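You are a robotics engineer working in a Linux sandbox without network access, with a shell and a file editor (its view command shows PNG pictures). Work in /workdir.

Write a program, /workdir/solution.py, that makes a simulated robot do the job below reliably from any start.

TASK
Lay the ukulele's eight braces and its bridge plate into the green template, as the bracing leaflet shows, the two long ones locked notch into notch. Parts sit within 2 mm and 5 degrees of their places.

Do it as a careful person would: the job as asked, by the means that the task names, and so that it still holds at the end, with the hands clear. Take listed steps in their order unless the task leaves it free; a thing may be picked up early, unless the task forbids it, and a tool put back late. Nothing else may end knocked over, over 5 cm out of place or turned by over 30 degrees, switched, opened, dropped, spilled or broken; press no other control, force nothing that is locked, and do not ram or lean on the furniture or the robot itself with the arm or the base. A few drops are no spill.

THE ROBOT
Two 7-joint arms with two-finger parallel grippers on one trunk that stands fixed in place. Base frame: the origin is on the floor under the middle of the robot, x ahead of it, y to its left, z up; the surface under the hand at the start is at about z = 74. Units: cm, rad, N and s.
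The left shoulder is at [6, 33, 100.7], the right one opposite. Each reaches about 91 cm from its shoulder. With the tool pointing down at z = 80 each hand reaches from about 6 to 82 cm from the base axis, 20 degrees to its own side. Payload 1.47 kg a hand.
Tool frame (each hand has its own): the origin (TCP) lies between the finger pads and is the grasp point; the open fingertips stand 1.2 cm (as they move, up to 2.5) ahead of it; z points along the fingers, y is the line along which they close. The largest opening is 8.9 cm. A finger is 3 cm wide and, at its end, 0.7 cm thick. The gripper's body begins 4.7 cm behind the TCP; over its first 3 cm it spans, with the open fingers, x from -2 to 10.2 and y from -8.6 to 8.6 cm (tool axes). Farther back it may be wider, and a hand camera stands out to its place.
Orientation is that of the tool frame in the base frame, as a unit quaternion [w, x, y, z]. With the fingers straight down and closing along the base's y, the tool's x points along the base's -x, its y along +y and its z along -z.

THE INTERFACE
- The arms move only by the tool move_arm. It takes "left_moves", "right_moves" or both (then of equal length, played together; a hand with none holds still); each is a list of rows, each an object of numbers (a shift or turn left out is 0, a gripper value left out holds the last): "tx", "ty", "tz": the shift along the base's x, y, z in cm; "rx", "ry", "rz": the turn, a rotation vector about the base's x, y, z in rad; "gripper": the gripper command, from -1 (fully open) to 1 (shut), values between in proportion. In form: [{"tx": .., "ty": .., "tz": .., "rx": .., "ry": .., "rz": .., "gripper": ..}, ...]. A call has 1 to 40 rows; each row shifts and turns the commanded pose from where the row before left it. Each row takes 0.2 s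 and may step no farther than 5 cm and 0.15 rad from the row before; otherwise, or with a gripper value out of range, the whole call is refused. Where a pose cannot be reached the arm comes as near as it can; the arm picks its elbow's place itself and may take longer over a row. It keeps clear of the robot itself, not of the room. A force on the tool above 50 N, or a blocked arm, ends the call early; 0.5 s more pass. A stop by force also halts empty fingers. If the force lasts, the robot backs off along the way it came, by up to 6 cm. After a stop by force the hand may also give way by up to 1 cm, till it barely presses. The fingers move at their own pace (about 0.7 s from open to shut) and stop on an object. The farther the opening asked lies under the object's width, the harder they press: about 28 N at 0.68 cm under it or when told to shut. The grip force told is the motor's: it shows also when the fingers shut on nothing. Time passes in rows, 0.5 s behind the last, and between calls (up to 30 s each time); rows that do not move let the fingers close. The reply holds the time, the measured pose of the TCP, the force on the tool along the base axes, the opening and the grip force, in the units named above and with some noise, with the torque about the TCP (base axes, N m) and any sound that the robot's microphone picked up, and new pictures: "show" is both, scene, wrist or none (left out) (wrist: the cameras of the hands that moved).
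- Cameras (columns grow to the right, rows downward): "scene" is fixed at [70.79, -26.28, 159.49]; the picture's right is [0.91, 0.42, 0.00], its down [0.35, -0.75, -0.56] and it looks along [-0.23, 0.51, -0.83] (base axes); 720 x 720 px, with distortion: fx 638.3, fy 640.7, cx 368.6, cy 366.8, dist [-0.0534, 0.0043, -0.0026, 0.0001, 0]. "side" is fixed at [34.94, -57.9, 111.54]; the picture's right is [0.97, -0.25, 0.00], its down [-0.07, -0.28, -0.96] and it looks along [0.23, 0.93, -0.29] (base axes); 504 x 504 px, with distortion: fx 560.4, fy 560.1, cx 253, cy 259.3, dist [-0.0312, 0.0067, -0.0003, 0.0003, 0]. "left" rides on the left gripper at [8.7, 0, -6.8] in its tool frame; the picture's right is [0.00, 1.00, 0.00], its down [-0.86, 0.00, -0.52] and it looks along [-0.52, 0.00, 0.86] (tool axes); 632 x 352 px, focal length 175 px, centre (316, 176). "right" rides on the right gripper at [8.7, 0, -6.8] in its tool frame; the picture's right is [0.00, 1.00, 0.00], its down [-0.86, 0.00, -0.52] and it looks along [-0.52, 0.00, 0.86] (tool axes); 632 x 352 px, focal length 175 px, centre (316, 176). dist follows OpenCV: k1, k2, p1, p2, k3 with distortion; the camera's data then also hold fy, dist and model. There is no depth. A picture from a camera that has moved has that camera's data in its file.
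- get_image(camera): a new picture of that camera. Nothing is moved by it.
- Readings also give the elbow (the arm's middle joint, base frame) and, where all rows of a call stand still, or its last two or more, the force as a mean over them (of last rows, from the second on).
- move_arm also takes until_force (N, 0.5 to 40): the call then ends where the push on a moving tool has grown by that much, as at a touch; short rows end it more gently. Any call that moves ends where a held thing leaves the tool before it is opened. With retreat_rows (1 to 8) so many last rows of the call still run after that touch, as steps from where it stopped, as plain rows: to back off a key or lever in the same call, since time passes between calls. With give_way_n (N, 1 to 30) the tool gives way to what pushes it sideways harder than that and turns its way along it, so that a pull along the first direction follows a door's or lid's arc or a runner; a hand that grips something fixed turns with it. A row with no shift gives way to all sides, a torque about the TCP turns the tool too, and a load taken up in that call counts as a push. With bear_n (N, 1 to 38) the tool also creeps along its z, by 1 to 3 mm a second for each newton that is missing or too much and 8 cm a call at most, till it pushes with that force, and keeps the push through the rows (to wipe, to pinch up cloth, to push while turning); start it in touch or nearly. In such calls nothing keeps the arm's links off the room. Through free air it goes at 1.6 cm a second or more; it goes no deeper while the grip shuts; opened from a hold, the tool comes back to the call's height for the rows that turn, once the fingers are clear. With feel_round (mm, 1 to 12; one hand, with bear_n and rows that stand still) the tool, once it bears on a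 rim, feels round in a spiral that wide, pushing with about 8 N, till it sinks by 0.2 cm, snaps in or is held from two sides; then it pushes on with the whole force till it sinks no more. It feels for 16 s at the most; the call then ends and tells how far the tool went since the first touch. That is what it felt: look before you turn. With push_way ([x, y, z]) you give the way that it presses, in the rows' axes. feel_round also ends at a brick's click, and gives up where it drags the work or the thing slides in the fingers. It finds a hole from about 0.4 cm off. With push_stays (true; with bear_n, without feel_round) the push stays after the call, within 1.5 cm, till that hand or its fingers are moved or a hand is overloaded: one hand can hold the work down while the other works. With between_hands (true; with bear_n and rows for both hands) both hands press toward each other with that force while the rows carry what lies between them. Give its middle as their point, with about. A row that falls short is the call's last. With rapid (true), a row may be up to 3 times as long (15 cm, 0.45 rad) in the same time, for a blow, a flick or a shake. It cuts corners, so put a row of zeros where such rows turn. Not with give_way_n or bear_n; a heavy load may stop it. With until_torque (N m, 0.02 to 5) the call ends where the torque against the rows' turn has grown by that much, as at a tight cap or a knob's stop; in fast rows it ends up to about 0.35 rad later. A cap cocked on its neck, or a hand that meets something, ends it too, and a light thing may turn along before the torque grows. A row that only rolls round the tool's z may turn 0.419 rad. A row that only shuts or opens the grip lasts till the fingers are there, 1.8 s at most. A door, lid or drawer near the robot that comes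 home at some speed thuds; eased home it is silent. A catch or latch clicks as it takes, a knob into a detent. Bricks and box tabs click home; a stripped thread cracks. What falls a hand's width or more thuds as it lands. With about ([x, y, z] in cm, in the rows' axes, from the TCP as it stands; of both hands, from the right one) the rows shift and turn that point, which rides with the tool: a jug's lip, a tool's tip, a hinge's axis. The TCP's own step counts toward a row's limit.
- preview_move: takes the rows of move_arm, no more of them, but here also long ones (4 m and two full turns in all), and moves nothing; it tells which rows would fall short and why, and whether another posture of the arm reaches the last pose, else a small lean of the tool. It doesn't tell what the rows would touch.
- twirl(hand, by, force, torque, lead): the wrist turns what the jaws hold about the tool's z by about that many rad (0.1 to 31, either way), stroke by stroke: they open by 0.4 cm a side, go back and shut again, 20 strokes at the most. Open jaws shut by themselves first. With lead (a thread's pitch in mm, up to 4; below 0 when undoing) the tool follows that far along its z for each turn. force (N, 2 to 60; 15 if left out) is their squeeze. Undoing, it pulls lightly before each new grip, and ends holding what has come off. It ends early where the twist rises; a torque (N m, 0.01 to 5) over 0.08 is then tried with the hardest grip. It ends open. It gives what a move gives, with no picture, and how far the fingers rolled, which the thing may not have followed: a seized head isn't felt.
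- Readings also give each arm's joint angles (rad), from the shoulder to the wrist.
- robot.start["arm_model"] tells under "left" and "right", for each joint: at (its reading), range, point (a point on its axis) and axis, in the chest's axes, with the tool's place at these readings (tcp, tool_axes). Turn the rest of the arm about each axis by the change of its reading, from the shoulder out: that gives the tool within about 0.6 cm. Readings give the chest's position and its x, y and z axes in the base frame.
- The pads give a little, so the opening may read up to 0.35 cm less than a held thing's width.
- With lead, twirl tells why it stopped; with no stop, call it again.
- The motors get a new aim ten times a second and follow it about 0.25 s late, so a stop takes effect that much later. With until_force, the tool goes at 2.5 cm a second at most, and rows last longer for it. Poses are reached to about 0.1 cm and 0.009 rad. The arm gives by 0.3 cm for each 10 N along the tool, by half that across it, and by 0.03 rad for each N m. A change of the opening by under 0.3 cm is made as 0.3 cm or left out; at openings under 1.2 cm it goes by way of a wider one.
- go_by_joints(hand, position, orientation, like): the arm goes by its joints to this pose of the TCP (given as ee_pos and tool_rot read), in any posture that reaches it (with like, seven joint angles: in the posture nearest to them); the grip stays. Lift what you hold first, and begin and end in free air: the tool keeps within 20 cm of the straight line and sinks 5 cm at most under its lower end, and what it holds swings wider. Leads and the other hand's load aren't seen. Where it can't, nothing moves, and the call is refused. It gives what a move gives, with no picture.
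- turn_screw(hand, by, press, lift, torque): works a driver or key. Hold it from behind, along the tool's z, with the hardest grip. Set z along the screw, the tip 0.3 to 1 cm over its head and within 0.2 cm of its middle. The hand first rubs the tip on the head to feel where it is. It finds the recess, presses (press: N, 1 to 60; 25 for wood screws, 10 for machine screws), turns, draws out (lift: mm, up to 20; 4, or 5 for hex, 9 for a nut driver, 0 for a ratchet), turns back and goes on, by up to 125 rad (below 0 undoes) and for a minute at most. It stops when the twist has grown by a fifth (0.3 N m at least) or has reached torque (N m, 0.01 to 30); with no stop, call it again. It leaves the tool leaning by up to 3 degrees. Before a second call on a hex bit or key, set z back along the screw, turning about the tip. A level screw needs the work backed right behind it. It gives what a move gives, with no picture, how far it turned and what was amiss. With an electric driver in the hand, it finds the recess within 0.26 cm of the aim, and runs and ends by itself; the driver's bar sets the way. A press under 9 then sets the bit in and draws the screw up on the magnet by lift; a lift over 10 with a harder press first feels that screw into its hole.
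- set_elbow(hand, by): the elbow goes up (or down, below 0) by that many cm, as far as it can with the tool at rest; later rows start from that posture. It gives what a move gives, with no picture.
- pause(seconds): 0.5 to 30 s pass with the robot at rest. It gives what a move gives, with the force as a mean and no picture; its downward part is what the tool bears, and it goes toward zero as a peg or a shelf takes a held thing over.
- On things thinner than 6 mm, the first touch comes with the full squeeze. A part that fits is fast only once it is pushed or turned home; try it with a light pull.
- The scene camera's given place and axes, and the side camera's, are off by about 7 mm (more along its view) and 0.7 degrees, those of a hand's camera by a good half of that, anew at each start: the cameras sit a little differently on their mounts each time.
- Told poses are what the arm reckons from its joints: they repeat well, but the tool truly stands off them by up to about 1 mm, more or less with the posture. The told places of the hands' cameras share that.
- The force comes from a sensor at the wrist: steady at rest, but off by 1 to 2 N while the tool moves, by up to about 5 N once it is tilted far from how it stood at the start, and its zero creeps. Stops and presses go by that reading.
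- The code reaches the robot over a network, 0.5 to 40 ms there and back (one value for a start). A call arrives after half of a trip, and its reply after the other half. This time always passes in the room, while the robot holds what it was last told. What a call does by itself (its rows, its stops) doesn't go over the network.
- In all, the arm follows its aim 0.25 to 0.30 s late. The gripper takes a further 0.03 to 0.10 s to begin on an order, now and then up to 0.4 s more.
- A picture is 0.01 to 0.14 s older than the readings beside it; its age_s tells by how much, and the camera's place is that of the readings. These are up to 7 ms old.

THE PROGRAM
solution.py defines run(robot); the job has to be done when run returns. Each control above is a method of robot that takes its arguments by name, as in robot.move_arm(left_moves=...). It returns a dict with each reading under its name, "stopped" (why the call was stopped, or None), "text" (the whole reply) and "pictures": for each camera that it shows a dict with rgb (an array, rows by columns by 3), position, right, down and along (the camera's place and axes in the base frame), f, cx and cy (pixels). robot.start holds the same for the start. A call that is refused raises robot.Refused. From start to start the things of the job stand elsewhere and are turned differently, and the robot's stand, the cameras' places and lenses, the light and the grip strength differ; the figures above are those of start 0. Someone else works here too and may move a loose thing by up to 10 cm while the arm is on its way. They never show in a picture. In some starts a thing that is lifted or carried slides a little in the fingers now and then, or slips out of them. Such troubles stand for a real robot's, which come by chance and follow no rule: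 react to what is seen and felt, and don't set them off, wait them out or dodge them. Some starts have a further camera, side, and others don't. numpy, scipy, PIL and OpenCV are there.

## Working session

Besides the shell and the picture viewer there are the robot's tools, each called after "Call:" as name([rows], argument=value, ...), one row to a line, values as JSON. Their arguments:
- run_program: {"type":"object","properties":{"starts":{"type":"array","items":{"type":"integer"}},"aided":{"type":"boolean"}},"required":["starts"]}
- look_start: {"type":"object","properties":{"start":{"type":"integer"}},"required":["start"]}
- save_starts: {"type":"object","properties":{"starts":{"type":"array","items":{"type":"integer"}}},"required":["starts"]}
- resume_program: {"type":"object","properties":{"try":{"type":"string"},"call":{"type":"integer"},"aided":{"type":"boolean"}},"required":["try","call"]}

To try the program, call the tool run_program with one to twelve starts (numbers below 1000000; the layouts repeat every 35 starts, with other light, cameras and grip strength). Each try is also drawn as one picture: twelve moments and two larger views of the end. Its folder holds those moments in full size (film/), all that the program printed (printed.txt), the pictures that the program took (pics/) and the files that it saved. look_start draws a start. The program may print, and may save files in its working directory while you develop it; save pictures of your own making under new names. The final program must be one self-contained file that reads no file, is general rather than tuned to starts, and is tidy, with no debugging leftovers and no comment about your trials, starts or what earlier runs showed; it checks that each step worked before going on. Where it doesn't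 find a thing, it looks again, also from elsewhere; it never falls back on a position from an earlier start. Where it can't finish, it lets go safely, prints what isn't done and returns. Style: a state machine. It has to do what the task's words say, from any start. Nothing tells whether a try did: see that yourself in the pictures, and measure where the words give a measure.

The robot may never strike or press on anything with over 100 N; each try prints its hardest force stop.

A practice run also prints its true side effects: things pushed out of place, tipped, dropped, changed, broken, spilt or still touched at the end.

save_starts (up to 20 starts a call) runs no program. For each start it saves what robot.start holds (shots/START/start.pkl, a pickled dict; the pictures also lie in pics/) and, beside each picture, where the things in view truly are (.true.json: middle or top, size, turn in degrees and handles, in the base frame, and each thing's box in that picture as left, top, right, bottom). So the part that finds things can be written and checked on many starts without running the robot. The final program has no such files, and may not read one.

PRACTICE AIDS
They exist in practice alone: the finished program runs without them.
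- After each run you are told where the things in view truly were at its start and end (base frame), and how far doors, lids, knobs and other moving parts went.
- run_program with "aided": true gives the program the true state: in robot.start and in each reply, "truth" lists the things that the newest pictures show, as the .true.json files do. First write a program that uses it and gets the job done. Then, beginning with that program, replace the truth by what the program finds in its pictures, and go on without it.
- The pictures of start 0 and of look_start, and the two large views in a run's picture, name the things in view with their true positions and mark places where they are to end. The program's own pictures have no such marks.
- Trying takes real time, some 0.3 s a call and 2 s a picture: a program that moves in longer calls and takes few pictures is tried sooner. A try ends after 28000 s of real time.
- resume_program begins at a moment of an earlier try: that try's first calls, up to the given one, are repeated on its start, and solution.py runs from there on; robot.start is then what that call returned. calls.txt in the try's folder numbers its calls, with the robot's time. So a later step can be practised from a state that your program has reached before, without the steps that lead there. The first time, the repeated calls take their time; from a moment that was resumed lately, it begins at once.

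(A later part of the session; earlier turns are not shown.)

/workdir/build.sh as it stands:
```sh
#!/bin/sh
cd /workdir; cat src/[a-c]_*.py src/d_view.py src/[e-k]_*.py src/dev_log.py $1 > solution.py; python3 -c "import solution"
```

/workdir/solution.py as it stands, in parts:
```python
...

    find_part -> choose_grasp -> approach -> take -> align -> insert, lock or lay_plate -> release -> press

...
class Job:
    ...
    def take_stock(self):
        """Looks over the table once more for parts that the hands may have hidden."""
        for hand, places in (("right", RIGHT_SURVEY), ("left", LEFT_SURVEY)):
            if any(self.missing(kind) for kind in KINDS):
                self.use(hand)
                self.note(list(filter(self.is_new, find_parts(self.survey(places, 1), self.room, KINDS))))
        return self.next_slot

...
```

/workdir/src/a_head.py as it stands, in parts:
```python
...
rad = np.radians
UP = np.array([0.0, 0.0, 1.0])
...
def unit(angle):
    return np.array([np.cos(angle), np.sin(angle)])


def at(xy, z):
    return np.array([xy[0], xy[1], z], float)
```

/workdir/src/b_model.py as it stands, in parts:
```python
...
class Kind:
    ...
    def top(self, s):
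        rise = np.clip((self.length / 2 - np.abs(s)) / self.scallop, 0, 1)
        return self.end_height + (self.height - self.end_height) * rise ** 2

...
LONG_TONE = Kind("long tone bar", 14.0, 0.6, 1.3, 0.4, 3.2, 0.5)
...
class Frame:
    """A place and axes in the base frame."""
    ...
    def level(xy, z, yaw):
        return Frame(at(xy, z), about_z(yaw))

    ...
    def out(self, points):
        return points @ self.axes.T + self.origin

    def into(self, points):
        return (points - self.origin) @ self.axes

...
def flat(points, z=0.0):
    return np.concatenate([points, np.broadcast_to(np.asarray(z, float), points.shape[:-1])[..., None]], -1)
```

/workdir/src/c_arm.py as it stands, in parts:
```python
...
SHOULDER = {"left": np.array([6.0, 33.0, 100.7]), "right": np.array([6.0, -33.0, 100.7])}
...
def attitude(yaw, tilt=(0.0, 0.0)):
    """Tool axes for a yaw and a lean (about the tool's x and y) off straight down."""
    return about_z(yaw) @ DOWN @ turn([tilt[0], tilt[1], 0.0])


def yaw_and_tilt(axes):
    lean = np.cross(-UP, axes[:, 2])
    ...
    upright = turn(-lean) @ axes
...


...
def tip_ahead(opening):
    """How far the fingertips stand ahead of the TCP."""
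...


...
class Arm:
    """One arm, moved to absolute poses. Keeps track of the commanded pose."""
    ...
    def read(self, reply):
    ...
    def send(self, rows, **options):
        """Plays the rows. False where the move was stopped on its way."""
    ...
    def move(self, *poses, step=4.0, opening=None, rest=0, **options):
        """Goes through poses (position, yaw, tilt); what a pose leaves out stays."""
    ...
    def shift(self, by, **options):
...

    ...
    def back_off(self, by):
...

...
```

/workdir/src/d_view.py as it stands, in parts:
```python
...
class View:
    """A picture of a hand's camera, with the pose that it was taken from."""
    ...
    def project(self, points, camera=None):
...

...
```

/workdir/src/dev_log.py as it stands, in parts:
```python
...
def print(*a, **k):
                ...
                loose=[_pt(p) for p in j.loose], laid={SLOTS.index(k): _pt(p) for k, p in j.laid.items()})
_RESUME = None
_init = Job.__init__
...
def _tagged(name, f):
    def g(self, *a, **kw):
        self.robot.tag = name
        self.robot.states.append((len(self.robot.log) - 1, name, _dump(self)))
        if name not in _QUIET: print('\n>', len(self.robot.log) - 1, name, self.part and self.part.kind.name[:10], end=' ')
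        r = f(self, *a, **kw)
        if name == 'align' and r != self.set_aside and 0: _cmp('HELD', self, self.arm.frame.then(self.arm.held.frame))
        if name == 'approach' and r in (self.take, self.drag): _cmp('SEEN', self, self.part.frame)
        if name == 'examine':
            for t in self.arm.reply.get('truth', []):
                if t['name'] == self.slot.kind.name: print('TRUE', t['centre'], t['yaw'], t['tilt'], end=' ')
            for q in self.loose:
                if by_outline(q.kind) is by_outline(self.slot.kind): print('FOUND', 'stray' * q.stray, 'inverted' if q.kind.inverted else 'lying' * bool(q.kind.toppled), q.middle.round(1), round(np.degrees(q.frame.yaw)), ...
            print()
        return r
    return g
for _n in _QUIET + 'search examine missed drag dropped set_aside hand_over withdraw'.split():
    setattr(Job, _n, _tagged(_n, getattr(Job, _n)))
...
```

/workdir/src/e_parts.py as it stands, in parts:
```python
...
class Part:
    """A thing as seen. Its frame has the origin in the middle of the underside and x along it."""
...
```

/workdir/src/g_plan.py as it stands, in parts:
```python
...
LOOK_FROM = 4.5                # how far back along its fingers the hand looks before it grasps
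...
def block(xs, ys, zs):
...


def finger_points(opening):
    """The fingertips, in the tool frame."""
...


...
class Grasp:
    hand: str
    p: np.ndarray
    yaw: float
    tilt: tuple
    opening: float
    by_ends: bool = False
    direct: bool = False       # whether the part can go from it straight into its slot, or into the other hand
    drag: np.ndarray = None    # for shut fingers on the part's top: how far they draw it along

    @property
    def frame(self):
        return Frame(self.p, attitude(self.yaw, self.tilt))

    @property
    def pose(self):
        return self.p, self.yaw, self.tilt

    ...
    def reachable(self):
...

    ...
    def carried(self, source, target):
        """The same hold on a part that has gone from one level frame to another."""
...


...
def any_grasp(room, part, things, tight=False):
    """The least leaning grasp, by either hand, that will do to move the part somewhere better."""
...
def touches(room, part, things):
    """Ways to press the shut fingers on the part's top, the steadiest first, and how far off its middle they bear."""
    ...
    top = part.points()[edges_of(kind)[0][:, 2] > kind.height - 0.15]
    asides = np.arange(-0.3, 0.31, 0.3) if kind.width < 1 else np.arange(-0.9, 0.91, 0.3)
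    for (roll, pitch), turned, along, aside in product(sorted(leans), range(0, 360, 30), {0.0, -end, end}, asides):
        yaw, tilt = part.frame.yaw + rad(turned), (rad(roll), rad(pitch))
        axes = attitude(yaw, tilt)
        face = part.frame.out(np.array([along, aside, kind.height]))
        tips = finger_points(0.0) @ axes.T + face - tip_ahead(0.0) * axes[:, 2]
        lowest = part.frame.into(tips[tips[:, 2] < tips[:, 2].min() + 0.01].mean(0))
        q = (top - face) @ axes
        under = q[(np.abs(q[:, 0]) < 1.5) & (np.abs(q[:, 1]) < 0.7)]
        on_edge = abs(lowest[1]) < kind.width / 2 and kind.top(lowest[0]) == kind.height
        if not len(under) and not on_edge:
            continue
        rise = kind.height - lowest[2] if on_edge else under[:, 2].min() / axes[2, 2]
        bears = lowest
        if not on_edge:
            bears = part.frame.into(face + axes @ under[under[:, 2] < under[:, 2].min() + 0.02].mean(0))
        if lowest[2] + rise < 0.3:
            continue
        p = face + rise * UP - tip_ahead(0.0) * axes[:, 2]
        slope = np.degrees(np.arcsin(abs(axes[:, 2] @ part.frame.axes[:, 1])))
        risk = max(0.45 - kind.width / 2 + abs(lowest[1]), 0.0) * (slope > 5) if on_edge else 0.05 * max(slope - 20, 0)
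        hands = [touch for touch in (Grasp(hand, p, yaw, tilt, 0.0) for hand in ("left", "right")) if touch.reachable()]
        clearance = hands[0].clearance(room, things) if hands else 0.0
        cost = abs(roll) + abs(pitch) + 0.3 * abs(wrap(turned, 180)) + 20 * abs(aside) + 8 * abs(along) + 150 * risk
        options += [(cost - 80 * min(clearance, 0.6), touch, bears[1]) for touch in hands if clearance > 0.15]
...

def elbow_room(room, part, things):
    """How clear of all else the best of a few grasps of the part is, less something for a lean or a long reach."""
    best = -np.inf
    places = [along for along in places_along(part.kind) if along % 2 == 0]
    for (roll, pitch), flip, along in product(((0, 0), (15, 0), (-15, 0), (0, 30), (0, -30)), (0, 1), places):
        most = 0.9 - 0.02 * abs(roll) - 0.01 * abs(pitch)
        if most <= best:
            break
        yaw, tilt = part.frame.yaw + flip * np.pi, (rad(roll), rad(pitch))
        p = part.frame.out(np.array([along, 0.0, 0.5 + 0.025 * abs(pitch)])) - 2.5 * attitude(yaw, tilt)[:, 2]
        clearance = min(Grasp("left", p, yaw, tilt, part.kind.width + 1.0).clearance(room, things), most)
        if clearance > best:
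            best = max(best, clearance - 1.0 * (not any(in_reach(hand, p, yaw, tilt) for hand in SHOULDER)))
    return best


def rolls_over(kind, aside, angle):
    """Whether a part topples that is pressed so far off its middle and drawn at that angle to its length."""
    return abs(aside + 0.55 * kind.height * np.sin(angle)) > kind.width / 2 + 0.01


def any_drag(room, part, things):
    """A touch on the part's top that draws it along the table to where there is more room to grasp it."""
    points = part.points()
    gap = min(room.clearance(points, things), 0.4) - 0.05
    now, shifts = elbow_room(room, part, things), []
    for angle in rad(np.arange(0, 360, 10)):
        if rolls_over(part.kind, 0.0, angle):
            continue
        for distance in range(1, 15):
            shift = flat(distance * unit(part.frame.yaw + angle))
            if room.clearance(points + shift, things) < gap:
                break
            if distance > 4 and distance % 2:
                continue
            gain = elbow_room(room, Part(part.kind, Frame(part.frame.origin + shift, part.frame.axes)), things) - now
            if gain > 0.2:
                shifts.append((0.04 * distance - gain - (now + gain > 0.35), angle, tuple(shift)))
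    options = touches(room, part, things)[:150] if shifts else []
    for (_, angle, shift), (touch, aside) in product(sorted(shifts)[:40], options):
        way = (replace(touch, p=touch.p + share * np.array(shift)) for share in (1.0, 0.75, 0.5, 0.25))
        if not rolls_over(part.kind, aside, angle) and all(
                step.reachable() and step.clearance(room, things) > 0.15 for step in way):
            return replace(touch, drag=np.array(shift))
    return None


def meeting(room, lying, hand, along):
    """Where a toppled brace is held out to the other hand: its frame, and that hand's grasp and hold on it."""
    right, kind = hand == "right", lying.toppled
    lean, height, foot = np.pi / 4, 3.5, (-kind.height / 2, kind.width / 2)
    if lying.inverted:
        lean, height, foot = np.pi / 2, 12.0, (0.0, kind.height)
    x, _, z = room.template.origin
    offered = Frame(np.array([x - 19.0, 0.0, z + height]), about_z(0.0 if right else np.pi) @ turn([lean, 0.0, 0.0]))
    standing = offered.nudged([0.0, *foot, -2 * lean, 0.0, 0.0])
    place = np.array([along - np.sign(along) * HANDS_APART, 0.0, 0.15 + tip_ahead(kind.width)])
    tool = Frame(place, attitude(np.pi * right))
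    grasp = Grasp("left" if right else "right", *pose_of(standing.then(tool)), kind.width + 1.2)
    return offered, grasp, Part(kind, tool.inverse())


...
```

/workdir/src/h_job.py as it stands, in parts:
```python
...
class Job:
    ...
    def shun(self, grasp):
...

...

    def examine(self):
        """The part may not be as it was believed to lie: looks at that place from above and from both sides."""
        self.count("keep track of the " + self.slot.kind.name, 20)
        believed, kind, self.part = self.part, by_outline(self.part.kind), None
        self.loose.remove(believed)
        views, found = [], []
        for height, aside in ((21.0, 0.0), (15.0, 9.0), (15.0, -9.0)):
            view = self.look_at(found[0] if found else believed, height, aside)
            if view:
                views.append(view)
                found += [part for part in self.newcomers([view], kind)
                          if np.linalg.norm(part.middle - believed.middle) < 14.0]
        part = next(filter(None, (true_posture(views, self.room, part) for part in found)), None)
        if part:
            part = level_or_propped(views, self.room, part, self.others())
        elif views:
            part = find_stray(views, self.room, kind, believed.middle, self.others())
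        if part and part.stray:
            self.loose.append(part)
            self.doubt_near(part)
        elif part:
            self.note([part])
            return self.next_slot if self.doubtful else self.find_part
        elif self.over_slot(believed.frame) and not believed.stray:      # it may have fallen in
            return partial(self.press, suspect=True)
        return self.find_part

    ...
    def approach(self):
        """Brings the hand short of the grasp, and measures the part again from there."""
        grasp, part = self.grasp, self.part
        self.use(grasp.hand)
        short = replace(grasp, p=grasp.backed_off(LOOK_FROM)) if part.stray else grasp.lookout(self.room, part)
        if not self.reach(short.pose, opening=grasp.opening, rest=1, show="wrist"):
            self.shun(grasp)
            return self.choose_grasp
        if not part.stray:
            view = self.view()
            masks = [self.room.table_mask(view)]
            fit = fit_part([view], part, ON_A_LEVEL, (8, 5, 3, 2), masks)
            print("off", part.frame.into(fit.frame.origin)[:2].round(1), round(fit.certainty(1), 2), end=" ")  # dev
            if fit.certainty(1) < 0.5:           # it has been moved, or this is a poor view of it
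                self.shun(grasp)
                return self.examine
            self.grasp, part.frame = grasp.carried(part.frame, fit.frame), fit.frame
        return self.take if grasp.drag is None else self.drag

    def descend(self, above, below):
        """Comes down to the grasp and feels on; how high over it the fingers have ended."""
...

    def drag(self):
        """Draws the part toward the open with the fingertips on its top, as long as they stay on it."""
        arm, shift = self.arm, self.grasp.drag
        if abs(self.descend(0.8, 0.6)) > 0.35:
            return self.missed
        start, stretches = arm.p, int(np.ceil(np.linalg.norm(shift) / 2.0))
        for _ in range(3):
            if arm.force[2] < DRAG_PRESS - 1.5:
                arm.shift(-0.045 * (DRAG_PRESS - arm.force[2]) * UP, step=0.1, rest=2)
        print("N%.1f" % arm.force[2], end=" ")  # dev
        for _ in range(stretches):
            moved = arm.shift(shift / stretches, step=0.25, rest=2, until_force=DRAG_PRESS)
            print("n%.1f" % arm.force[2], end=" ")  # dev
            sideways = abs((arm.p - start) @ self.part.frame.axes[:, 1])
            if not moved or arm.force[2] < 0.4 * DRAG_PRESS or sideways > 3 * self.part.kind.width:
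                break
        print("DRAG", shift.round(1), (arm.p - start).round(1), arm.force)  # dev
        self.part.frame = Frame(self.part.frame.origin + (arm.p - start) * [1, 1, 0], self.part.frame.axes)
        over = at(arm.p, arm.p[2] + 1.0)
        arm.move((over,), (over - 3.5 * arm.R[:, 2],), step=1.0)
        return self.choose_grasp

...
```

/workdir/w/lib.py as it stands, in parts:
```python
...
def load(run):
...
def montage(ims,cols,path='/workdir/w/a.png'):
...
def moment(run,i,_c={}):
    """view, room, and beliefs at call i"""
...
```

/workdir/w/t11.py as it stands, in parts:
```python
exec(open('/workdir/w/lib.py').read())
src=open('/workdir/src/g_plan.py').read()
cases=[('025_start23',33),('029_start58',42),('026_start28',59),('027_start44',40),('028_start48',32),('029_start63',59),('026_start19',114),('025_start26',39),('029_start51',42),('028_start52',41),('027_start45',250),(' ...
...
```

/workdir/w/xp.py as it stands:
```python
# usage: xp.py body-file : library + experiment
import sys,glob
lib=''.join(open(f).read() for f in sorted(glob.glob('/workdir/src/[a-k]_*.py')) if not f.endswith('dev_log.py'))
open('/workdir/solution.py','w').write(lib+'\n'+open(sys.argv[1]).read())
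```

Call:
resume_program(try="035_start100", call=158, aided=true)

```text
start 100: the program ran to its end; ended at 420 s after 69 calls; force stops 0; side effects: none; picture: runs/037_start100/film.png
truly, at the start (base frame, cm): lower cross brace middle [60.8, 64.7, 74.7], turned -10.0 degrees; upper cross brace middle [73.1, 60.4, 74.7], turned 0.0 degrees; transverse bar middle [55.8, 57.5, 74.8], turned -2.0 degrees; neck brace middle [67.6, 50.5, 74.4], turned -14.0 degrees; long tone bar middle [76.9, 18.3, 74.6], turned -90.0 degrees; short tone bar middle [58.4, 4.6, 74.6], turned -61.0 degrees; finger brace middle [51.2, 2.9, 74.5], turned 18.0 degrees; finger brace middle [62.8, -8.2, 74.5], turned 16.0 degrees; bridge plate middle [73.5, 1.5, 75.0], turned -29.0 degrees; white plug middle [52.0, -13.4, 74.5], turned 90.0 degrees; white plug middle [52.0, -17.6, 74.5], turned 90.0 degrees; white lead middle [62.0, -15.4, 74.2]; yellow plug middle [48.9, -26.9, 74.5], turned 0.0 degrees; plate rest middle [73.5, 1.5, 74.4], turned -119.0 degrees; yellow plug middle [53.1, -26.9, 74.5], turned 0.0 degrees
truly, at the end (base frame, cm): lower cross brace middle [63.4, 29.2, 76.6], turned -45.0 degrees; upper cross brace middle [60.5, 29.2, 76.6], turned -135.0 degrees; transverse bar middle [62.0, 41.7, 76.6], turned 0.0 degrees; neck brace middle [62.0, 44.4, 76.2], turned 0.0 degrees; long tone bar middle [76.7, 20.9, 74.3], turned -90.0 degrees; short tone bar middle [58.4, 4.6, 74.6], turned -61.0 degrees; finger brace middle [51.2, 2.9, 74.5], turned 18.0 degrees; finger brace middle [62.8, -8.2, 74.5], turned 16.0 degrees; bridge plate middle [61.9, 24.9, 76.1], turned -90.0 degrees; bracing leaflet middle [88.4, 29.5, 87.3], turned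 -90.0 degrees; plate rest middle [73.5, 1.5, 74.4], turned -119.0 degrees; yellow lead middle [51.1, -36.0, 74.2]; yellow plug middle [48.9, -26.9, 74.5], turned 0.0 degrees; yellow plug middle [53.1, -26.9, 74.5], turned 0.0 degrees; white plug middle [52.0, -17.6, 74.5], turned 90.0 degrees; white plug middle [52.0, -13.4, 74.5], turned 90.0 degrees
10 0.5 at [76.9 18.3 74.6] [76.76 18.24 77.68] hand [ 0.16 -1.65  0.05] part [ 0.6 -0.6  0. ] -91.0 [-2.51  0.43  8.06] [-0.3 -0.4  0.5]
10 0.5 at [77.5 17.7 74.6] [77.82 17.69 77.77] hand [-0.13  2.78 -0.01] part [0.3 2.6 0. ] -91.0 [-0.08  0.89  7.84] [-0.4  0.1  0.6]
5 0.25 at [77.8 20.3 74.6] [78.02 20.41 77.76] hand [ 0.04 -3.96 -0.16] part [-0.3 -3.5  0. ] -91.0 [-0.24  0.54  3.69] [-0.26  1.24  3.06]
5 0.25 at [77.5 16.8 74.6] [77.81 16.85 77.76] hand [-0.03  3.75 -0.02] part [0.  3.7 0. ] -91.0 [-0.04  0.06  3.37] [-0.41 -1.83  4.39]
5 0.5 at [77.5 20.5 74.6] [77.75 20.57 77.76] hand [-0.01 -3.98 -0.01] part [ 0.  -2.7  0. ] -91.0 [-0.39  0.64  3.6 ] [-0.31  2.61  6.03]
5 0.5 at [77.5 17.8 74.6] [77.77 17.81 77.77] hand [ 0.    3.9  -0.03] part [-0.1  2.9  0. ] -91.0 [-0.21 -0.15  3.58] [-0.12 -2.23  5.32]
10 0.25 at [77.4 20.7 74.6] [77.86 20.76 77.72] hand [ 0.02 -0.66 -0.21] part [-0.4 -0.8 -0.3] -91.0 [0.97 0.16 7.97] [-0.6 -1.1 -0.2]
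10 0.25 at [77.  19.9 74.3] [77.66 20.01 77.05] hand [-0.02  1.52 -0.23] part [-0.3  1.   0. ] -90.0 [0.37 0.52 4.86] [0.4 0.8 3.1]
```

```bash
cd /workdir; cat > w/e1.py <<'E'
def run(robot):
    arm=Arm(robot,'left')
    def true():
        arm.send([{}],show='both'); t=[t for t in arm.reply['truth'] if t['name']=='long tone bar'][0]; return t
    yaw=arm.yaw; sg=-1
    for lean,low,side,step,D in ((15,.7,0.0,.5,6),(15,.7,0.,.5,6),(20,.5,0.15,.5,6),(20,.5,0.15,.3,6),(20,.8,-0.2,.5,6),(20,.8,-.2,.5,6),(20,.2,0.1,.5,6),(20,.2,0.1,.5,6)):
        tilt=(rad(-lean),0.); R=attitude(yaw,tilt)
        t=true(); c=np.array(t['centre']); a=flat(unit(rad(t['yaw']))); a*=np.sign(a[1])*sg
        tips=finger_points(0.)@R.T; lo=tips[tips[:,2]<tips[:,2].min()+.01].mean(0)
        p=at(c-a*(7+1.5+0.3)+[side,0,0],74+low)-lo
        arm.move((at(arm.p,83),),(at(p,83)-[1.5,0,0],yaw,tilt),(p-2*R[:,2],)); ok=arm.move((p,),step=.5,until_force=4)
        s=arm.p; F0=arm.force
        ok2=arm.shift(a*(D+1.5),step=step,rest=2,until_force=6); F=arm.force; d=arm.p-s
        arm.shift(-.4*a); arm.back_off(5); t2=true()
        print(lean,low,side,step,'at',c,s,ok,ok2,'hand',d.round(2),'part',(t2['centre']-c).round(1),t2['yaw'],t2['tilt'],F0,F); sg=-sg
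E
python3 w/xp.py w/e1.py
```

```text
(no output)
```

Call:
resume_program(try="035_start100", call=158, aided=true)

```text
start 100: the program ran to its end; ended at 393 s after 56 calls; force stops 0; side effects: none; picture: runs/038_start100/film.png
truly, at the start (base frame, cm): lower cross brace middle [60.8, 64.7, 74.7], turned -10.0 degrees; upper cross brace middle [73.1, 60.4, 74.7], turned 0.0 degrees; transverse bar middle [55.8, 57.5, 74.8], turned -2.0 degrees; neck brace middle [67.6, 50.5, 74.4], turned -14.0 degrees; long tone bar middle [76.9, 18.3, 74.6], turned -90.0 degrees; short tone bar middle [58.4, 4.6, 74.6], turned -61.0 degrees; finger brace middle [51.2, 2.9, 74.5], turned 18.0 degrees; finger brace middle [62.8, -8.2, 74.5], turned 16.0 degrees; bridge plate middle [73.5, 1.5, 75.0], turned -29.0 degrees; white plug middle [52.0, -13.4, 74.5], turned 90.0 degrees; white plug middle [52.0, -17.6, 74.5], turned 90.0 degrees; white lead middle [62.0, -15.4, 74.2]; yellow plug middle [48.9, -26.9, 74.5], turned 0.0 degrees; plate rest middle [73.5, 1.5, 74.4], turned -119.0 degrees; yellow plug middle [53.1, -26.9, 74.5], turned 0.0 degrees
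truly, at the end (base frame, cm): lower cross brace middle [63.4, 29.2, 76.6], turned -45.0 degrees; upper cross brace middle [60.5, 29.2, 76.6], turned -135.0 degrees; transverse bar middle [62.0, 41.7, 76.6], turned 0.0 degrees; neck brace middle [62.0, 44.4, 76.2], turned 0.0 degrees; long tone bar middle [76.7, 19.5, 74.6], turned -91.0 degrees; short tone bar middle [58.4, 4.6, 74.6], turned -61.0 degrees; finger brace middle [51.2, 2.9, 74.5], turned 18.0 degrees; finger brace middle [62.8, -8.2, 74.5], turned 16.0 degrees; bridge plate middle [61.9, 24.9, 76.1], turned -90.0 degrees; plate rest middle [73.5, 1.5, 74.4], turned -119.0 degrees; bracing leaflet middle [88.4, 29.5, 87.3], turned -90.0 degrees; yellow lead middle [51.1, -36.0, 74.2]; yellow plug middle [48.9, -26.9, 74.5], turned 0.0 degrees; yellow plug middle [53.1, -26.9, 74.5], turned 0.0 degrees; white lead middle [62.0, -15.4, 74.2]; white plug middle [52.0, -17.6, 74.5], turned 90.0 degrees
15 0.7 0.0 0.5 at [76.9 18.3 74.6] [76.95 27.09 77.28] True False hand [-0.04 -4.3   0.04] part [ 0.1 -1.8  0. ] -90.0 0 [-0.5  0.   0.1] [-0.7  0.   0.9]
15 0.7 0.0 0.5 at [77.  16.5 74.6] [76.98  7.71 77.28] True True hand [0.07 7.51 0.01] part [-0.4  0.3  0. ] -93.0 0 [-0.2  0.   0.2] [-0.23  0.02 -0.12]
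20 0.5 0.15 0.5 at [76.6 16.8 74.6] [77.   25.6  77.13] True False hand [-0.16 -3.74 -0.04] part [-0.2 -0.1  0. ] -92.0 0 [-0.1  0.   0.1] [ 1.  -0.2 -0.1]
20 0.5 0.15 0.3 at [76.4 16.7 74.6] [75.99  7.98 77.07] True False hand [0.19 3.   0.09] part [0. 1. 0.] -92.0 0 [ 0.1  0.5 -0.3] [ 0.9 -0.6  0.6]
20 0.8 -0.2 0.5 at [76.4 17.7 74.6] [76.35 26.46 77.61] True False hand [ 0.03 -1.21  0.  ] part [0. 0. 0.] -92.0 0 [-1.   0.   2.2] [ 0.6 -1.4  2.3]
20 0.8 -0.2 0.5 at [76.4 17.7 74.6] [75.65  9.07 77.47] True False hand [0.23 4.03 0.14] part [0.1 1.1 0. ] -92.0 0 [-0.4 -0.1 -0.1] [1.4 1.1 0.8]
20 0.2 0.1 0.5 at [76.5 18.8 74.6] [76.52 27.46 77.61] False False hand [-0.34 -4.3  -0.01] part [ 0.1 -0.9  0. ] -92.0 0 [-0.3 -0.1  2.1] [-0.1  0.   2.1]
20 0.2 0.1 0.5 at [76.6 17.9 74.6] [76.16  9.25 76.65] True False hand [0.11 1.61 0.09] part [0.1 1.6 0. ] -91.0 0 [-0.3  0.1  0. ] [ 1.1 -0.4  0. ]
```

```bash
cd /workdir; python3 - <<'E'
exec(open('/workdir/w/lib.py').read())
log=pickle.load(open('runs/035_start100/log.pkl','rb'))
for i in list(range(197,202))+list(range(210,214))+list(range(223,232))+list(range(236,246)):
    o=log[i][2]; w,x,y,z=o['left_tool_rot']; R=Rotation.from_quat([x,y,z,w]).as_matrix(); p=np.array(o['left_ee_pos'])
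    tips=finger_points(0.)@R.T+p; lo=tips[np.argsort(tips[:,2])[:7]]
    print(i,log[i][3],p,np.degrees(yaw_and_tilt(R)[0]).round(),np.degrees(yaw_and_tilt(R)[1]).round(),'low',lo[0].round(2),lo[-1].round(2),o['left_ft_force'],[t['centre'] for t in o.get('truth',[]) if t['name']=='long tone bar' and o.get('pictures')])
m=moment('035_start100',197); print(m.room.leaflet.origin,m.room.leaflet.yaw,m.room.template.origin,m.room.table)
E
```

```text
197 approach [76.94 21.52 82.86] 59.0 [40. 40.] low [77.76 20.51 80.22] [77.34 20.73 80.85] [-0.6, -0.3, 0.0] [[78.1, 16.2, 74.6]]
198 drag [77.34 19.77 81.78] 59.0 [40. 40.] low [78.16 18.76 79.14] [77.75 18.98 79.77] [-0.6, -0.3, 0.2] []
199 drag [77.63 18.5  80.87] 59.0 [40. 40.] low [78.45 17.49 78.23] [78.04 17.71 78.86] [-0.4, -0.4, 0.2] []
200 drag [77.78 17.82 79.86] 59.0 [40. 40.] low [78.6  16.81 77.22] [78.19 17.03 77.85] [-0.5, -0.5, 0.1] []
201 missed [76.84 21.47 82.94] 59.0 [40. 40.] low [77.67 20.46 80.3 ] [77.25 20.68 80.93] [-0.4, -0.3, 0.3] []
210 approach [76.77 18.51 83.01] 59.0 [40. 40.] low [77.6  17.51 80.38] [77.19 17.72 81.  ] [-0.7, -0.2, 0.6] [[78.1, 16.2, 74.6]]
211 drag [77.3  16.85 81.81] 59.0 [40. 40.] low [78.13 15.84 79.18] [77.72 16.06 79.8 ] [-0.4, 0.1, 0.6] []
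212 drag [77.59 15.48 81.  ] 59.0 [40. 40.] low [78.42 14.48 78.36] [78.   14.69 78.99] [-0.8, -0.5, 0.3] []
213 drag [77.73 14.88 80.01] 59.0 [40. 40.] low [78.56 13.88 77.37] [78.14 14.09 78.  ] [-0.6, -0.3, 0.2] []
223 approach [76.56 18.15 82.18] 89.0 [10.  0.] low [76.34 19.65 79.66] [76.27 16.65 79.67] [-0.7, -0.3, 0.0] [[78.1, 16.2, 74.6]]
224 drag [76.87 16.04 80.05] 88.0 [10.  0.] low [76.65 17.55 77.53] [76.56 14.55 77.54] [-0.6, -0.4, 0.0] []
225 drag [77.15 16.01 78.53] 88.0 [10.  0.] low [76.93 17.52 76.01] [76.84 14.52 76.02] [-0.5, 0.1, -0.1] []
226 drag [77.19 16.   77.63] 88.0 [10.  0.] low [76.97 17.51 75.11] [76.88 14.51 75.12] [-0.7, -0.3, 0.3] []
227 drag [77.28 16.   77.67] 89.0 [10.  0.] low [77.07 17.5  75.15] [76.99 14.51 75.15] [-2.1, 0.3, 6.0] []
228 drag [77.31 15.99 77.68] 89.0 [10.  0.] low [77.1  17.49 75.16] [77.02 14.49 75.17] [-2.3, 0.2, 7.2] []
229 drag [77.35 15.99 77.67] 89.0 [11.  0.] low [77.15 17.49 75.15] [77.07 14.49 75.16] [-2.6, 0.9, 8.9] []
230 drag [77.34 15.14 77.65] 89.0 [11. -0.] low [77.07 13.65 75.13] [77.14 16.65 75.14] [-0.2, -0.5, 0.3] []
231 drag [76.85 15.08 82.78] 89.0 [11. -0.] low [76.58 13.59 80.26] [76.64 16.59 80.26] [-0.8, -0.3, -0.2] []
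236 approach [76.67 17.3  82.11] 88.0 [10.  0.] low [76.44 18.8  79.59] [76.36 15.8  79.6 ] [-0.6, -0.4, 0.1] [[78.4, 15.5, 74.6]]
237 drag [77.03 15.42 79.97] 89.0 [10.  0.] low [76.79 16.92 77.45] [76.73 13.92 77.46] [-0.6, -0.3, -0.5] []
238 drag [77.35 15.39 78.46] 89.0 [10.  0.] low [77.11 16.89 75.94] [77.05 13.89 75.95] [-0.6, -0.3, 0.2] []
239 drag [77.48 15.44 77.66] 89.0 [10.  0.] low [77.24 16.94 75.14] [77.18 13.94 75.15] [-0.7, -0.6, 0.9] []
240 drag [77.57 15.42 77.66] 89.0 [10.  0.] low [77.34 16.92 75.14] [77.29 13.92 75.15] [-2.7, 0.3, 5.6] []
241 drag [77.56 15.42 77.65] 89.0 [10.  0.] low [77.33 16.92 75.13] [77.29 13.92 75.14] [-2.7, 0.9, 7.2] []
242 drag [77.58 15.42 77.65] 89.0 [10.  0.] low [77.35 16.92 75.13] [77.31 13.92 75.14] [-3.3, 1.0, 8.5] []
243 drag [77.69 14.19 77.61] 89.0 [11. -0.] low [77.43 12.7  75.09] [77.47 15.7  75.09] [-1.9, 2.8, 7.5] []
244 drag [77.63 12.69 77.62] 89.0 [11. -0.] low [77.37 11.2  75.1 ] [77.41 14.2  75.11] [-0.8, 3.0, 7.6] []
245 drag [77.54 11.2  77.63] 89.0 [11. -0.] low [77.28  9.71 75.11] [77.32 12.71 75.11] [-0.2, 3.1, 7.4] []
[78.852 29.24  74.02 ] -0.008726646259971648 [61.952 30.64  76.28 ] 74.02001980746753
```

```bash
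cd /workdir; grep -l "states.pkl" w/*.py *.py *.sh 2>/dev/null; ls *.py *.sh; cat resume.py 2>/dev/null | head -30; sed -n '/^class Part/,/^def /p' src/*.py | head -70; grep -n "def edges_of" -A22 src/*.py
```

```text
build.sh
final.py
solution.py
class Part:
    """A thing as seen. Its frame has the origin in the middle of the underside and x along it."""
    kind: Kind
    frame: Frame
    score: float = 0.0         # the share of its outline that the picture bears out
    ends: tuple = (None, None)  # the same for each end, where in view
    notch_known: bool = False
    stray: bool = False        # fallen where it may not lie flat on the table
    glimpsed: bool = False     # seen in passing at a new place, where it may not be standing

    def certainty(self, ends_needed):
        ends = sorted((end for end in self.ends if end is not None), reverse=True)
        ends += [0.0] * (ends_needed - len(ends))
        return self.score * (0.5 + 0.5 * min(ends, default=1.0))

    @property
    def middle(self):
        return self.frame.out(UP * self.kind.height / 2)

    def points(self):
        return self.frame.out(edges_of(self.kind)[0])

    def highest_foot(self):
        return self.frame.out(flat(self.kind.corners()))[:, 2].max()

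    def distance(self, points):
        """How far points are from the part; below 0 within it."""
        x, y, z = np.moveaxis(self.frame.into(points), -1, 0)
        if self.kind is REST:
            beside = np.maximum(np.abs(np.abs(x) - 2.0) - 0.7, np.abs(y) - REST.width / 2)
        else:
            beside = outside(self.kind.corners(), np.stack([x, y], -1))
        return np.maximum(beside, np.maximum(z - self.kind.top(x), -z))

    def half_turned(self):
        return replace(self, frame=self.frame.half_turned())


def tint(view, kind):
src/e_parts.py:4:def edges_of(kind):
src/e_parts.py-5-    """Points on a part's edges: places, tangents, and the normals of the two faces that meet there."""
src/e_parts.py-6-    if kind.short_side or kind is REST:
src/e_parts.py-7-        shape, depths, axes = kind.corners(), (0.0, kind.height), np.eye(3)
src/e_parts.py-8-    else:
src/e_parts.py-9-        s = kind.length / 2 - kind.scallop * np.linspace(0, 1, 4)
src/e_parts.py-10-        s = np.r_[s, -s[::-1]]
src/e_parts.py-11-        shape = np.vstack([[[s[-1], 0], [s[0], 0]], np.stack([s, kind.standing.top(s)], 1)])
src/e_parts.py-12-        depths, axes = (-kind.width / 2, kind.width / 2), np.eye(3)[[0, 2, 1]]
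src/e_parts.py-13-        if kind.inverted:
src/e_parts.py-14-            shape = [0.0, kind.height] - shape
src/e_parts.py-15-        elif kind.toppled:
src/e_parts.py-16-            shape, depths, axes = shape - [0.0, kind.width / 2], (0.0, kind.height), np.eye(3)
src/e_parts.py-17-    p, n = rim(shape, 0.22, 0.1)
src/e_parts.py-18-    pieces = [(flat(p, depth), np.cross(UP, flat(n)), flat(n), np.tile(UP * side, (len(p), 1)))
src/e_parts.py-19-              for depth, side in zip(depths, (-1, 1))]
src/e_parts.py-20-    sides = flat(np.roll(shape, -1, axis=0) - shape)
src/e_parts.py-21-    normals = np.cross(sides, UP) / np.linalg.norm(sides, axis=1)[:, None]
src/e_parts.py-22-    for share in np.linspace(0.25, 0.75, 6):
src/e_parts.py-23-        pieces.append((flat(shape, depths[0] + share * (depths[1] - depths[0])), np.tile(UP, (len(shape), 1)),
src/e_parts.py-24-                       normals, np.roll(normals, 1, axis=0)))
src/e_parts.py-25-    return tuple(np.vstack(column) @ axes for column in zip(*pieces))
src/e_parts.py-26-
```

```bash
cd /workdir; cp -r src src_bak7; python3 - <<'E'
import re
p='/workdir/src/g_plan.py'; s=open(p).read()
s=s.replace('''    drag: np.ndarray = None    # for shut fingers on the part's top: how far they draw it along
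''','''    drag: np.ndarray = None    # for shut fingers: how far they move the part along the table ...
    run_up: float = 0.0        # ... and, where they push it from behind, how far they go before they meet it
''')
old=s[s.index('        q = (top - face) @ axes\n'):s.index('        if lowest[2] + rise < 0.3:')]
new='''        rises = (top - face) @ axes[:, 2] / axes[2, 2]
        q = (top - rises[:, None] * UP - face) @ axes
        under = (np.abs(q[:, 0]) < 1.5) & (np.abs(q[:, 1]) < 0.7)
        on_edge = abs(lowest[1]) < kind.width / 2 and kind.top(lowest[0]) == kind.height
        if not under.any() and not on_edge:
            continue
        rise = kind.height - lowest[2] if on_edge else rises[under].max()
        bears = lowest if on_edge else part.frame.into(top[under & (rises > rise - 0.02)].mean(0))
'''
s=s.replace(old,new)
s=s.replace('''def elbow_room(''','''def pushes(room, part, way, things):
    """Ways to set the shut fingers behind a narrow brace and push it that way along its length, the surest first."""
    kind, options = part.kind, []
    if kind.toppled or kind.width > 1.0:
        return []
    face = block(np.linspace(-1.5, 1.5, 21), np.linspace(-0.7, 0.7, 11), (tip_ahead(0.0),))
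    for roll, pitch, turned in product(range(-30, 31, 10), (-25, 0, 25), range(0, 360, 90)):
        yaw, tilt = part.frame.yaw + rad(turned), (rad(roll), rad(pitch))
        tips = face @ attitude(yaw, tilt).T @ part.frame.axes
        behind = kind.length / 2 + 0.7 + (way * tips[:, 0]).max()
        for low, aside in product((0.2, 0.5, 0.75), np.arange(-1.0, 1.01, 0.2)):
            p = np.array([-way * behind, aside - tips[:, 1].mean(), low - tips[:, 2].min()])
            x, y, z = (tips + p).T
            slope = np.sqrt(np.clip((z - kind.end_height) / (kind.height - kind.end_height), 0, 1))
            runs = -way * x - kind.length / 2 + kind.scallop * slope
            lanes = [(np.abs(y - error) < kind.width / 2) & (z < kind.height) for error in (0.0, -0.2, 0.2)]
            height = max(z[lane][runs[lane].argmin()] if lane.any() else np.inf for lane in lanes)
            if height > kind.height - 0.3:
                continue
            hands = [Grasp(hand, part.frame.out(p), yaw, tilt, 0.0, run_up=runs[lanes[0]].min()) for hand in SHOULDER]
            hands = [push for push in hands if push.reachable()]
            clearance = hands[0].clearance(room, things) if hands else 0.0
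            cost = abs(roll) + abs(pitch) + 60 * height + 10 * abs(aside) - 80 * min(clearance, 0.6)
            options += [(cost, push) for push in hands if clearance > 0.15]
    return [push for _, push in sorted(options, key=lambda option: option[0])]


def elbow_room(''')
old=s[s.index('def any_drag('):s.index('def meeting(')]
new='''def better_places(room, part, things):
    """Shifts along the table that leave more room to grasp the part, the best first, with their angles to it."""
    points = part.points()
    gap = min(room.clearance(points, things), 0.4) - 0.05
    now, shifts = elbow_room(room, part, things), []
    for angle in range(0, 360, 10):
        if rolls_over(part.kind, 0.0, angle):
            continue
        for distance in range(1, 15):
            shift = flat(distance * unit(part.frame.yaw + rad(angle)))
            if room.clearance(points + shift, things) < gap:
                break
            if distance > 4 and distance % 2:
                continue
            gain = elbow_room(room, Part(part.kind, Frame(part.frame.origin + shift, part.frame.axes)), things) - now
            if gain > 0.2:
                cost = 0.04 * distance - gain - (now + gain > 0.35) - 0.3 * (angle % 180 == 0 and part.kind.width < 1)
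                shifts.append((cost, angle, tuple(shift)))
    return [(angle, np.array(shift)) for _, angle, shift in sorted(shifts)[:40]]


def any_drag(room, part, things):
    """A push from behind, or else a touch on its top, that moves the part to where there is more room to grasp it."""
    shifts = better_places(room, part, things)
    on_top = touches(room, part, things)[:150] if shifts else []
    behind = {angle: pushes(room, part, np.cos(rad(angle)), things)[:150] for angle in {0, 180} & dict(shifts).keys()}
    for angle, shift in shifts:
        for grasp in behind.get(angle, []) + [touch for touch, off in on_top if not rolls_over(part.kind, off, angle)]:
            whole = shift * (1 + grasp.run_up / np.linalg.norm(shift))
            way = (replace(grasp, p=grasp.p + share * whole) for share in np.linspace(1.0, 0.125, 8))
            if all(step.reachable() and step.clearance(room, things) > 0.15 for step in way):
                return replace(grasp, drag=shift)
    return None


'''
s=s.replace(old,new)
s=s.replace('''drawn at that angle to its length."""
    return abs(aside + 0.55 * kind.height * np.sin(angle))''','''drawn at so many degrees to its length."""
    return abs(aside + 0.55 * kind.height * np.sin(rad(angle)))''')
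open(p,'w').write(s)

p='/workdir/src/h_job.py'; s=open(p).read()
s=s.replace('''                self.shun(grasp)
                return self.examine
            self.grasp, part.frame = grasp.carried(part.frame, fit.frame), fit.frame
        return self.take if grasp.drag is None else self.drag
''','''                return partial(self.examine, grasp)
            self.grasp, part.frame = grasp.carried(part.frame, fit.frame), fit.frame
        if grasp.drag is None:
            return self.take
        return self.push if grasp.run_up else self.drag
''')
s=s.replace('''    def examine(self):
''','''    def examine(self, unseen_from=None):
''')
s=s.replace('''        if part and part.stray:
            self.loose.append(part)
''','''        if unseen_from and not (part and np.linalg.norm(part.middle - believed.middle) > 1.0):
            self.shun(unseen_from)
        if part and part.stray:
            self.loose.append(part)
''')
s=s.replace('''    def drag(self):
''','''    def push(self):
        """Pushes the part along its length toward the open."""
        arm, grasp, frame = self.arm, self.grasp, self.part.frame
        if self.descend(0.0, 0.0) > 0.3:
            return self.missed
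        start, way = arm.p, frame.axes[:, 0] * np.sign(frame.axes[:, 0] @ grasp.drag)
        if not arm.shift((grasp.run_up + grasp.drag @ way) * way, step=0.4, until_force=5):
            self.shun(grasp)
        print("PUSH", grasp.drag.round(1), round(grasp.run_up, 1), (arm.p - start).round(1), arm.force)  # dev
        self.part.frame = Frame(frame.origin + max((arm.p - start) @ way - grasp.run_up, 0.0) * way, frame.axes)
        behind = arm.p - 0.4 * way
        arm.move((behind,), (behind - LOOK_FROM * arm.R[:, 2],), step=1.5)
        return self.choose_grasp

    def drag(self):
''')
open(p,'w').write(s)
p='/workdir/src/dev_log.py'; s=open(p).read()
s=s.replace("missed drag dropped","missed push drag dropped").replace("r in (self.take, self.drag)","r in (self.take, self.drag, self.push)")
open(p,'w').write(s)
E
cat > w/t21.py <<'E'
exec(open('/workdir/w/lib.py').read())
m=moment('035_start100',158); room=m.room; things=[p for p in m.loose if p.kind is not LONG_TONE]+list(m.laid.values())+[m.rest]
for x,y in ((76.3,18.3),(76.6,18.3),(76.9,18.3),(77.2,18),(77.6,16.9),(78.1,16.2),(78.4,15.5),(78.6,14.7),(76.9,28),(77.6,28),(77.6,40),(77,12.5),(78.3,11)):
    part=Part(LONG_TONE,Frame.level((x,y),room.table,rad(-90))); t=time.time()
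    g=any_grasp(room,part,things); t1=time.time(); g=g or any_drag(room,part,things)
    if g is None: print(x,y,None); continue
    tips=g.frame.out(finger_points(g.opening)); lo=tips[tips[:,2]<tips[:,2].min()+.01].mean(0)
    print(x,y,g.hand,'yaw',np.degrees(g.yaw).round(),np.degrees(g.tilt).round(),'lowest',(lo-part.frame.origin).round(2),'drag',g.drag,'run %.1f'%g.run_up,'clear %.2f'%g.clearance(room,things),'%.1f %.1f s'%(t1-t,time.time()-t1))
E
python3 w/t21.py
```

```text
76.3 18.3 left yaw -90.0 [-10.   0.] lowest [-0.09  9.2   0.75] drag [ 0. -6.  0.] run 2.7 clear 0.17 0.5 2.2 s
76.6 18.3 left yaw -90.0 [-10.   0.] lowest [-0.09  9.2   0.75] drag [ 0. -6.  0.] run 2.7 clear 0.23 0.8 2.1 s
76.9 18.3 left yaw -90.0 [-10.   0.] lowest [-0.09  9.2   0.2 ] drag [ 0. -6.  0.] run 0.7 clear 0.17 2.1 2.2 s
77.2 18 left yaw -90.0 [-10.   0.] lowest [-0.29  9.2   0.2 ] drag [ 0. -8.  0.] run 0.7 clear 0.23 2.8 2.2 s
77.6 16.9 left yaw -90.0 [-10.   0.] lowest [-0.69  9.2   0.2 ] drag [ 0. -8.  0.] run 0.7 clear 0.22 2.3 2.2 s
78.1 16.2 left yaw -90.0 [-10.   0.] lowest [-1.29  9.2   0.2 ] drag [ 0. -6.  0.] run 0.7 clear 0.19 0.8 2.4 s
78.4 15.5 left yaw -90.0 [-10.   0.] lowest [-1.29  9.2   0.75] drag [ 0. -6.  0.] run 3.2 clear 0.26 0.4 2.4 s
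78.6 14.7 left yaw -90.0 [-20.  25.] lowest [-1.35  7.8   0.5 ] drag [ 0. -4.  0.] run 3.0 clear 0.21 0.4 2.5 s
76.9 28 left yaw -90.0 [-10.   0.] lowest [-0.09  9.2   0.75] drag [  0. -14.   0.] run 2.7 clear 0.23 1.9 2.4 s
77.6 28 None
77.6 40 left yaw -90.0 [-20.   0.] lowest [-0.46 -9.2   0.2 ] drag [-0. 10.  0.] run 0.7 clear 0.24 2.7 2.1 s
77 12.5 left yaw 60.0 [10. 10.] lowest [0.16 1.6  1.3 ] drag [-0.342 -0.94   0.   ] run 0.0 clear 0.29 2.7 1.7 s
78.3 11 left yaw -90.0 [-20.   0.] lowest [-1.26  9.2   0.2 ] drag [  0. -12.   0.] run 2.1 clear 0.25 0.5 2.4 s
```

```bash
cd /workdir; cat > w/res.py <<'E'
# res.py RUN CALL [extra.py]: dev build that resumes the job at the last state that began at or before CALL
import pickle,sys,base64,subprocess
st=pickle.load(open(f'/workdir/runs/{sys.argv[1]}/states.pkl','rb')); c=int(sys.argv[2])
i,name,data=[s for s in st if s[0]<=c and s[1] in('choose_grasp','examine','find_part','next_slot')][-1]
subprocess.run(['/workdir/build.sh']+sys.argv[3:]); s=open('/workdir/solution.py').read()
open('/workdir/solution.py','w').write(s.replace('_RESUME = None','_RESUME = %r'%((name,base64.b64encode(data).decode()),)))
print('resume at call',i,name)
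E
python3 w/res.py 035_start100 157
```

```text
resume at call 157 choose_grasp
```

Call:
resume_program(try="035_start100", call=157, aided=true)

```text
start 100: the program ran to its end; ended at 621 s after 139 calls; force stops 0; side effects: none; picture: runs/039_start100/film.png
truly, at the start (base frame, cm): lower cross brace middle [60.8, 64.7, 74.7], turned -10.0 degrees; upper cross brace middle [73.1, 60.4, 74.7], turned 0.0 degrees; transverse bar middle [55.8, 57.5, 74.8], turned -2.0 degrees; neck brace middle [67.6, 50.5, 74.4], turned -14.0 degrees; long tone bar middle [76.9, 18.3, 74.6], turned -90.0 degrees; short tone bar middle [58.4, 4.6, 74.6], turned -61.0 degrees; finger brace middle [51.2, 2.9, 74.5], turned 18.0 degrees; finger brace middle [62.8, -8.2, 74.5], turned 16.0 degrees; bridge plate middle [73.5, 1.5, 75.0], turned -29.0 degrees; white plug middle [52.0, -13.4, 74.5], turned 90.0 degrees; white plug middle [52.0, -17.6, 74.5], turned 90.0 degrees; white lead middle [62.0, -15.4, 74.2]; yellow plug middle [48.9, -26.9, 74.5], turned 0.0 degrees; plate rest middle [73.5, 1.5, 74.4], turned -119.0 degrees; yellow plug middle [53.1, -26.9, 74.5], turned 0.0 degrees
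truly, at the end (base frame, cm): lower cross brace middle [63.4, 29.2, 76.6], turned -45.0 degrees; upper cross brace middle [60.5, 29.2, 76.6], turned -135.0 degrees; transverse bar middle [62.0, 41.7, 76.6], turned 0.0 degrees; neck brace middle [62.0, 44.4, 76.2], turned 0.0 degrees; long tone bar middle [61.6, 19.7, 76.5], turned -14.0 degrees; short tone bar middle [61.4, 16.3, 76.4], turned -14.0 degrees; finger brace middle [69.4, 26.9, 76.4], turned -135.0 degrees; finger brace middle [54.6, 26.9, 76.4], turned 134.0 degrees; bridge plate middle [61.9, 24.9, 76.1], turned -90.0 degrees; yellow lead middle [51.1, -36.0, 74.2]; yellow plug middle [48.9, -26.9, 74.5], turned 0.0 degrees; yellow plug middle [53.1, -26.9, 74.5], turned 0.0 degrees; white plug middle [52.0, -17.6, 74.5], turned 90.0 degrees; bracing leaflet middle [88.4, 29.5, 87.3], turned -90.0 degrees; white plug middle [52.0, -13.4, 74.5], turned 90.0 degrees; white lead middle [62.0, -15.4, 74.2]
```

```bash
cd /workdir; python3 w/sum.py 039 30
```

```text
== 039_start100 ALL SEATED
> 1 push long tone  PUSH [-0. -6.  0.] 0.7 [ 0.  -0.2 -0.1] [ 2.9 -1.7 -0.1]
> 7 push long tone  down [-0.03  0.05  0.73]  <miss> 
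> 10 examine long tone  POSTURES 1.00 0.56 0.57 0.43 PROP 0.15 0.98 TRUE [76.9, 18.3, 74.6] -90.0 0 F 
> 15 push long tone  PUSH [-0. -6.  0.] 2.8 [-0.1 -6.8  0.2] [-0.2 -0.5  2.4]
off [ 0.4 -0.2] 0.47 
> 20 examine long tone  POSTURES 0.99 0.53 0.71 0.39 PROP -0.00 0.97 TRUE [77.0, 15.3, 74.6] -90.0 0 F 
> 27 drag long tone  N9.0 n8.0 n8.3 DRAG [-0.5 -3.   0. ] [-0.2 -2.7 -0. ] [0.21 3.37 8.33]
 <set_> ok ok ok ok iiiiiiiii
```

```bash
cd /workdir; cat > w/t22.py <<'E'
exec(open('/workdir/w/lib.py').read())
log=pickle.load(open(f'runs/{sys.argv[1]}/log.pkl','rb'))
for i in range(int(sys.argv[2]),int(sys.argv[3])+1):
    o=log[i][2]; h='right' if 'right_moves' in log[i][1] else 'left'; w,x,y,z=o[h+'_tool_rot']; R=Rotation.from_quat([x,y,z,w]).as_matrix(); p=np.array(o[h+'_ee_pos'])
    tips=finger_points(0.)@R.T+p; lo=tips[tips[:,2]<tips[:,2].min()+.1].mean(0)
    print(i,log[i][3],p,np.degrees(yaw_and_tilt(R)[0]).round(),np.degrees(yaw_and_tilt(R)[1]).round(),'low',lo.round(2),o[h+'_ft_force'],[t['centre'] for t in o.get('truth',[]) if t['name']=='long tone bar' and o.get('pictures')],(o.get('stopped') or '')[10:130])
E
python3 w/t22.py 039_start100 1 20
```

```text
1 approach [76.18 15.93 81.05] -91.0 [-10.   0.] low [75.93 15.94 78.53] [-0.4, 0.5, -0.2] [[76.9, 18.3, 74.6]] 
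2 push [76.57 27.43 79.02] -91.0 [-10.   0.] low [76.32 27.44 76.5 ] [-0.1, 0.1, -0.6] [] 
3 push [77.1  27.43 76.85] -91.0 [-10.   0.] low [76.85 27.44 74.33] [2.0, 0.7, 1.2] [] 
4 push [77.11 27.19 76.78] -91.0 [-10.   0.] low [76.86 27.2  74.26] [2.9, -1.7, -0.1] []  row 3 (left hand): the force on the tool changed by as much as was asked; the commanded pose now lies on the row's line
5 push [76.21 27.8  81.14] -91.0 [-10.   0.] low [75.96 27.81 78.62] [0.0, 0.2, -0.2] [] 
6 approach [69.28 28.6  82.56] 89.0 [10. -0.] low [69.   28.61 80.05] [-0.2, -0.3, -0.4] [] 
7 approach [76.2  27.63 81.13] 89.0 [10. -0.] low [75.92 27.64 78.62] [-0.4, 0.2, -0.3] [[76.9, 18.3, 74.6]] 
8 push [76.52 27.56 79.11] 89.0 [10.  0.] low [76.25 27.56 76.6 ] [-0.6, 0.6, -0.8] [] 
9 push [76.95 27.57 77.46] 89.0 [10. -0.] low [76.69 27.57 74.94] [3.4, 0.5, -0.5] []  row 5 (left hand): the force on the tool changed by as much as was asked; the commanded pose now lies on the row's line
10 missed [76.13 27.58 81.12] 89.0 [10.  0.] low [75.87 27.58 78.61] [0.0, 0.1, -0.1] [] 
11 examine [68.07 18.34 88.88] 180.0 [-0.  0.] low [68.08 18.33 86.45] [-0.4, 0.3, -0.1] [[76.9, 18.3, 74.6]] 
12 examine [74.04 11.87 82.83] -45.0 [0. 0.] low [74.03 11.87 80.4 ] [-0.3, -0.1, -0.4] [[76.9, 18.3, 74.6]] 
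13 approach [74.05 11.87 82.96] -45.0 [0. 0.] low [74.04 11.87 80.53] [-0.1, -0.1, -0.3] [] 
14 approach [74.   11.98 83.01] -45.0 [0. 0.] low [73.99 11.98 80.58] [-0.1, 0.0, -0.3] [] 
15 approach [75.2  24.39 81.56] 89.0 [ 20. -25.] low [75.46 24.1  78.65] [0.1, 0.2, -0.3] [[76.9, 18.3, 74.6]] 
16 push [75.67 25.44 79.71] 89.0 [ 20. -25.] low [75.93 25.15 76.8 ] [-0.2, 0.0, -0.4] [] 
17 push [76.59 26.5  77.71] 89.0 [ 20. -25.] low [76.85 26.21 74.8 ] [-0.2, 0.0, -0.3] [] 
18 push [76.5  19.74 77.89] 89.0 [ 20. -25.] low [76.76 19.43 74.98] [-0.2, -0.5, 2.4] []  row 18 (left hand): the force on the tool changed by as much as was asked; the commanded pose now lies on the row's lin
19 push [75.04 18.52 81.73] 89.0 [ 20. -25.] low [75.3  18.22 78.82] [-0.2, 0.1, 0.1] [] 
20 approach [76.12 12.44 81.67] -90.0 [-10.   0.] low [75.86 12.45 79.15] [-0.3, 0.3, -0.4] [[77.0, 15.3, 74.6]] 
```

```bash
cd /workdir; python3 - <<'E'
exec(open('/workdir/w/lib.py').read())
m=moment('035_start100',158); room=m.room
log,A=load('039_start100'); S=pickle.load(open('runs/039_start100/snap.pkl','rb'))
ims=[]
for i in (1,7,11,15):
    a=A['left']; a.camera_error,a.white_balance=S[max(S)]['cam']['left']; a.read(log[i][2]); v=View(a)
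    im=cv2.resize(np.clip(v.rgb*1.5,0,255).astype(np.uint8),None,fx=1.5,fy=1.5,interpolation=cv2.INTER_CUBIC)
    for z,c in((0,(255,0,0)),(1.6,(0,0,255))):
        for q in v.project(np.array([[61.95+13.9,y,74.02+z] for y in np.arange(14,45,1.)])): cv2.circle(im,tuple(((q+.5)*1.5).astype(int)),1,c,-1)
    ims.append(im)
montage(ims,2)
E
```

```text
(no output)
```

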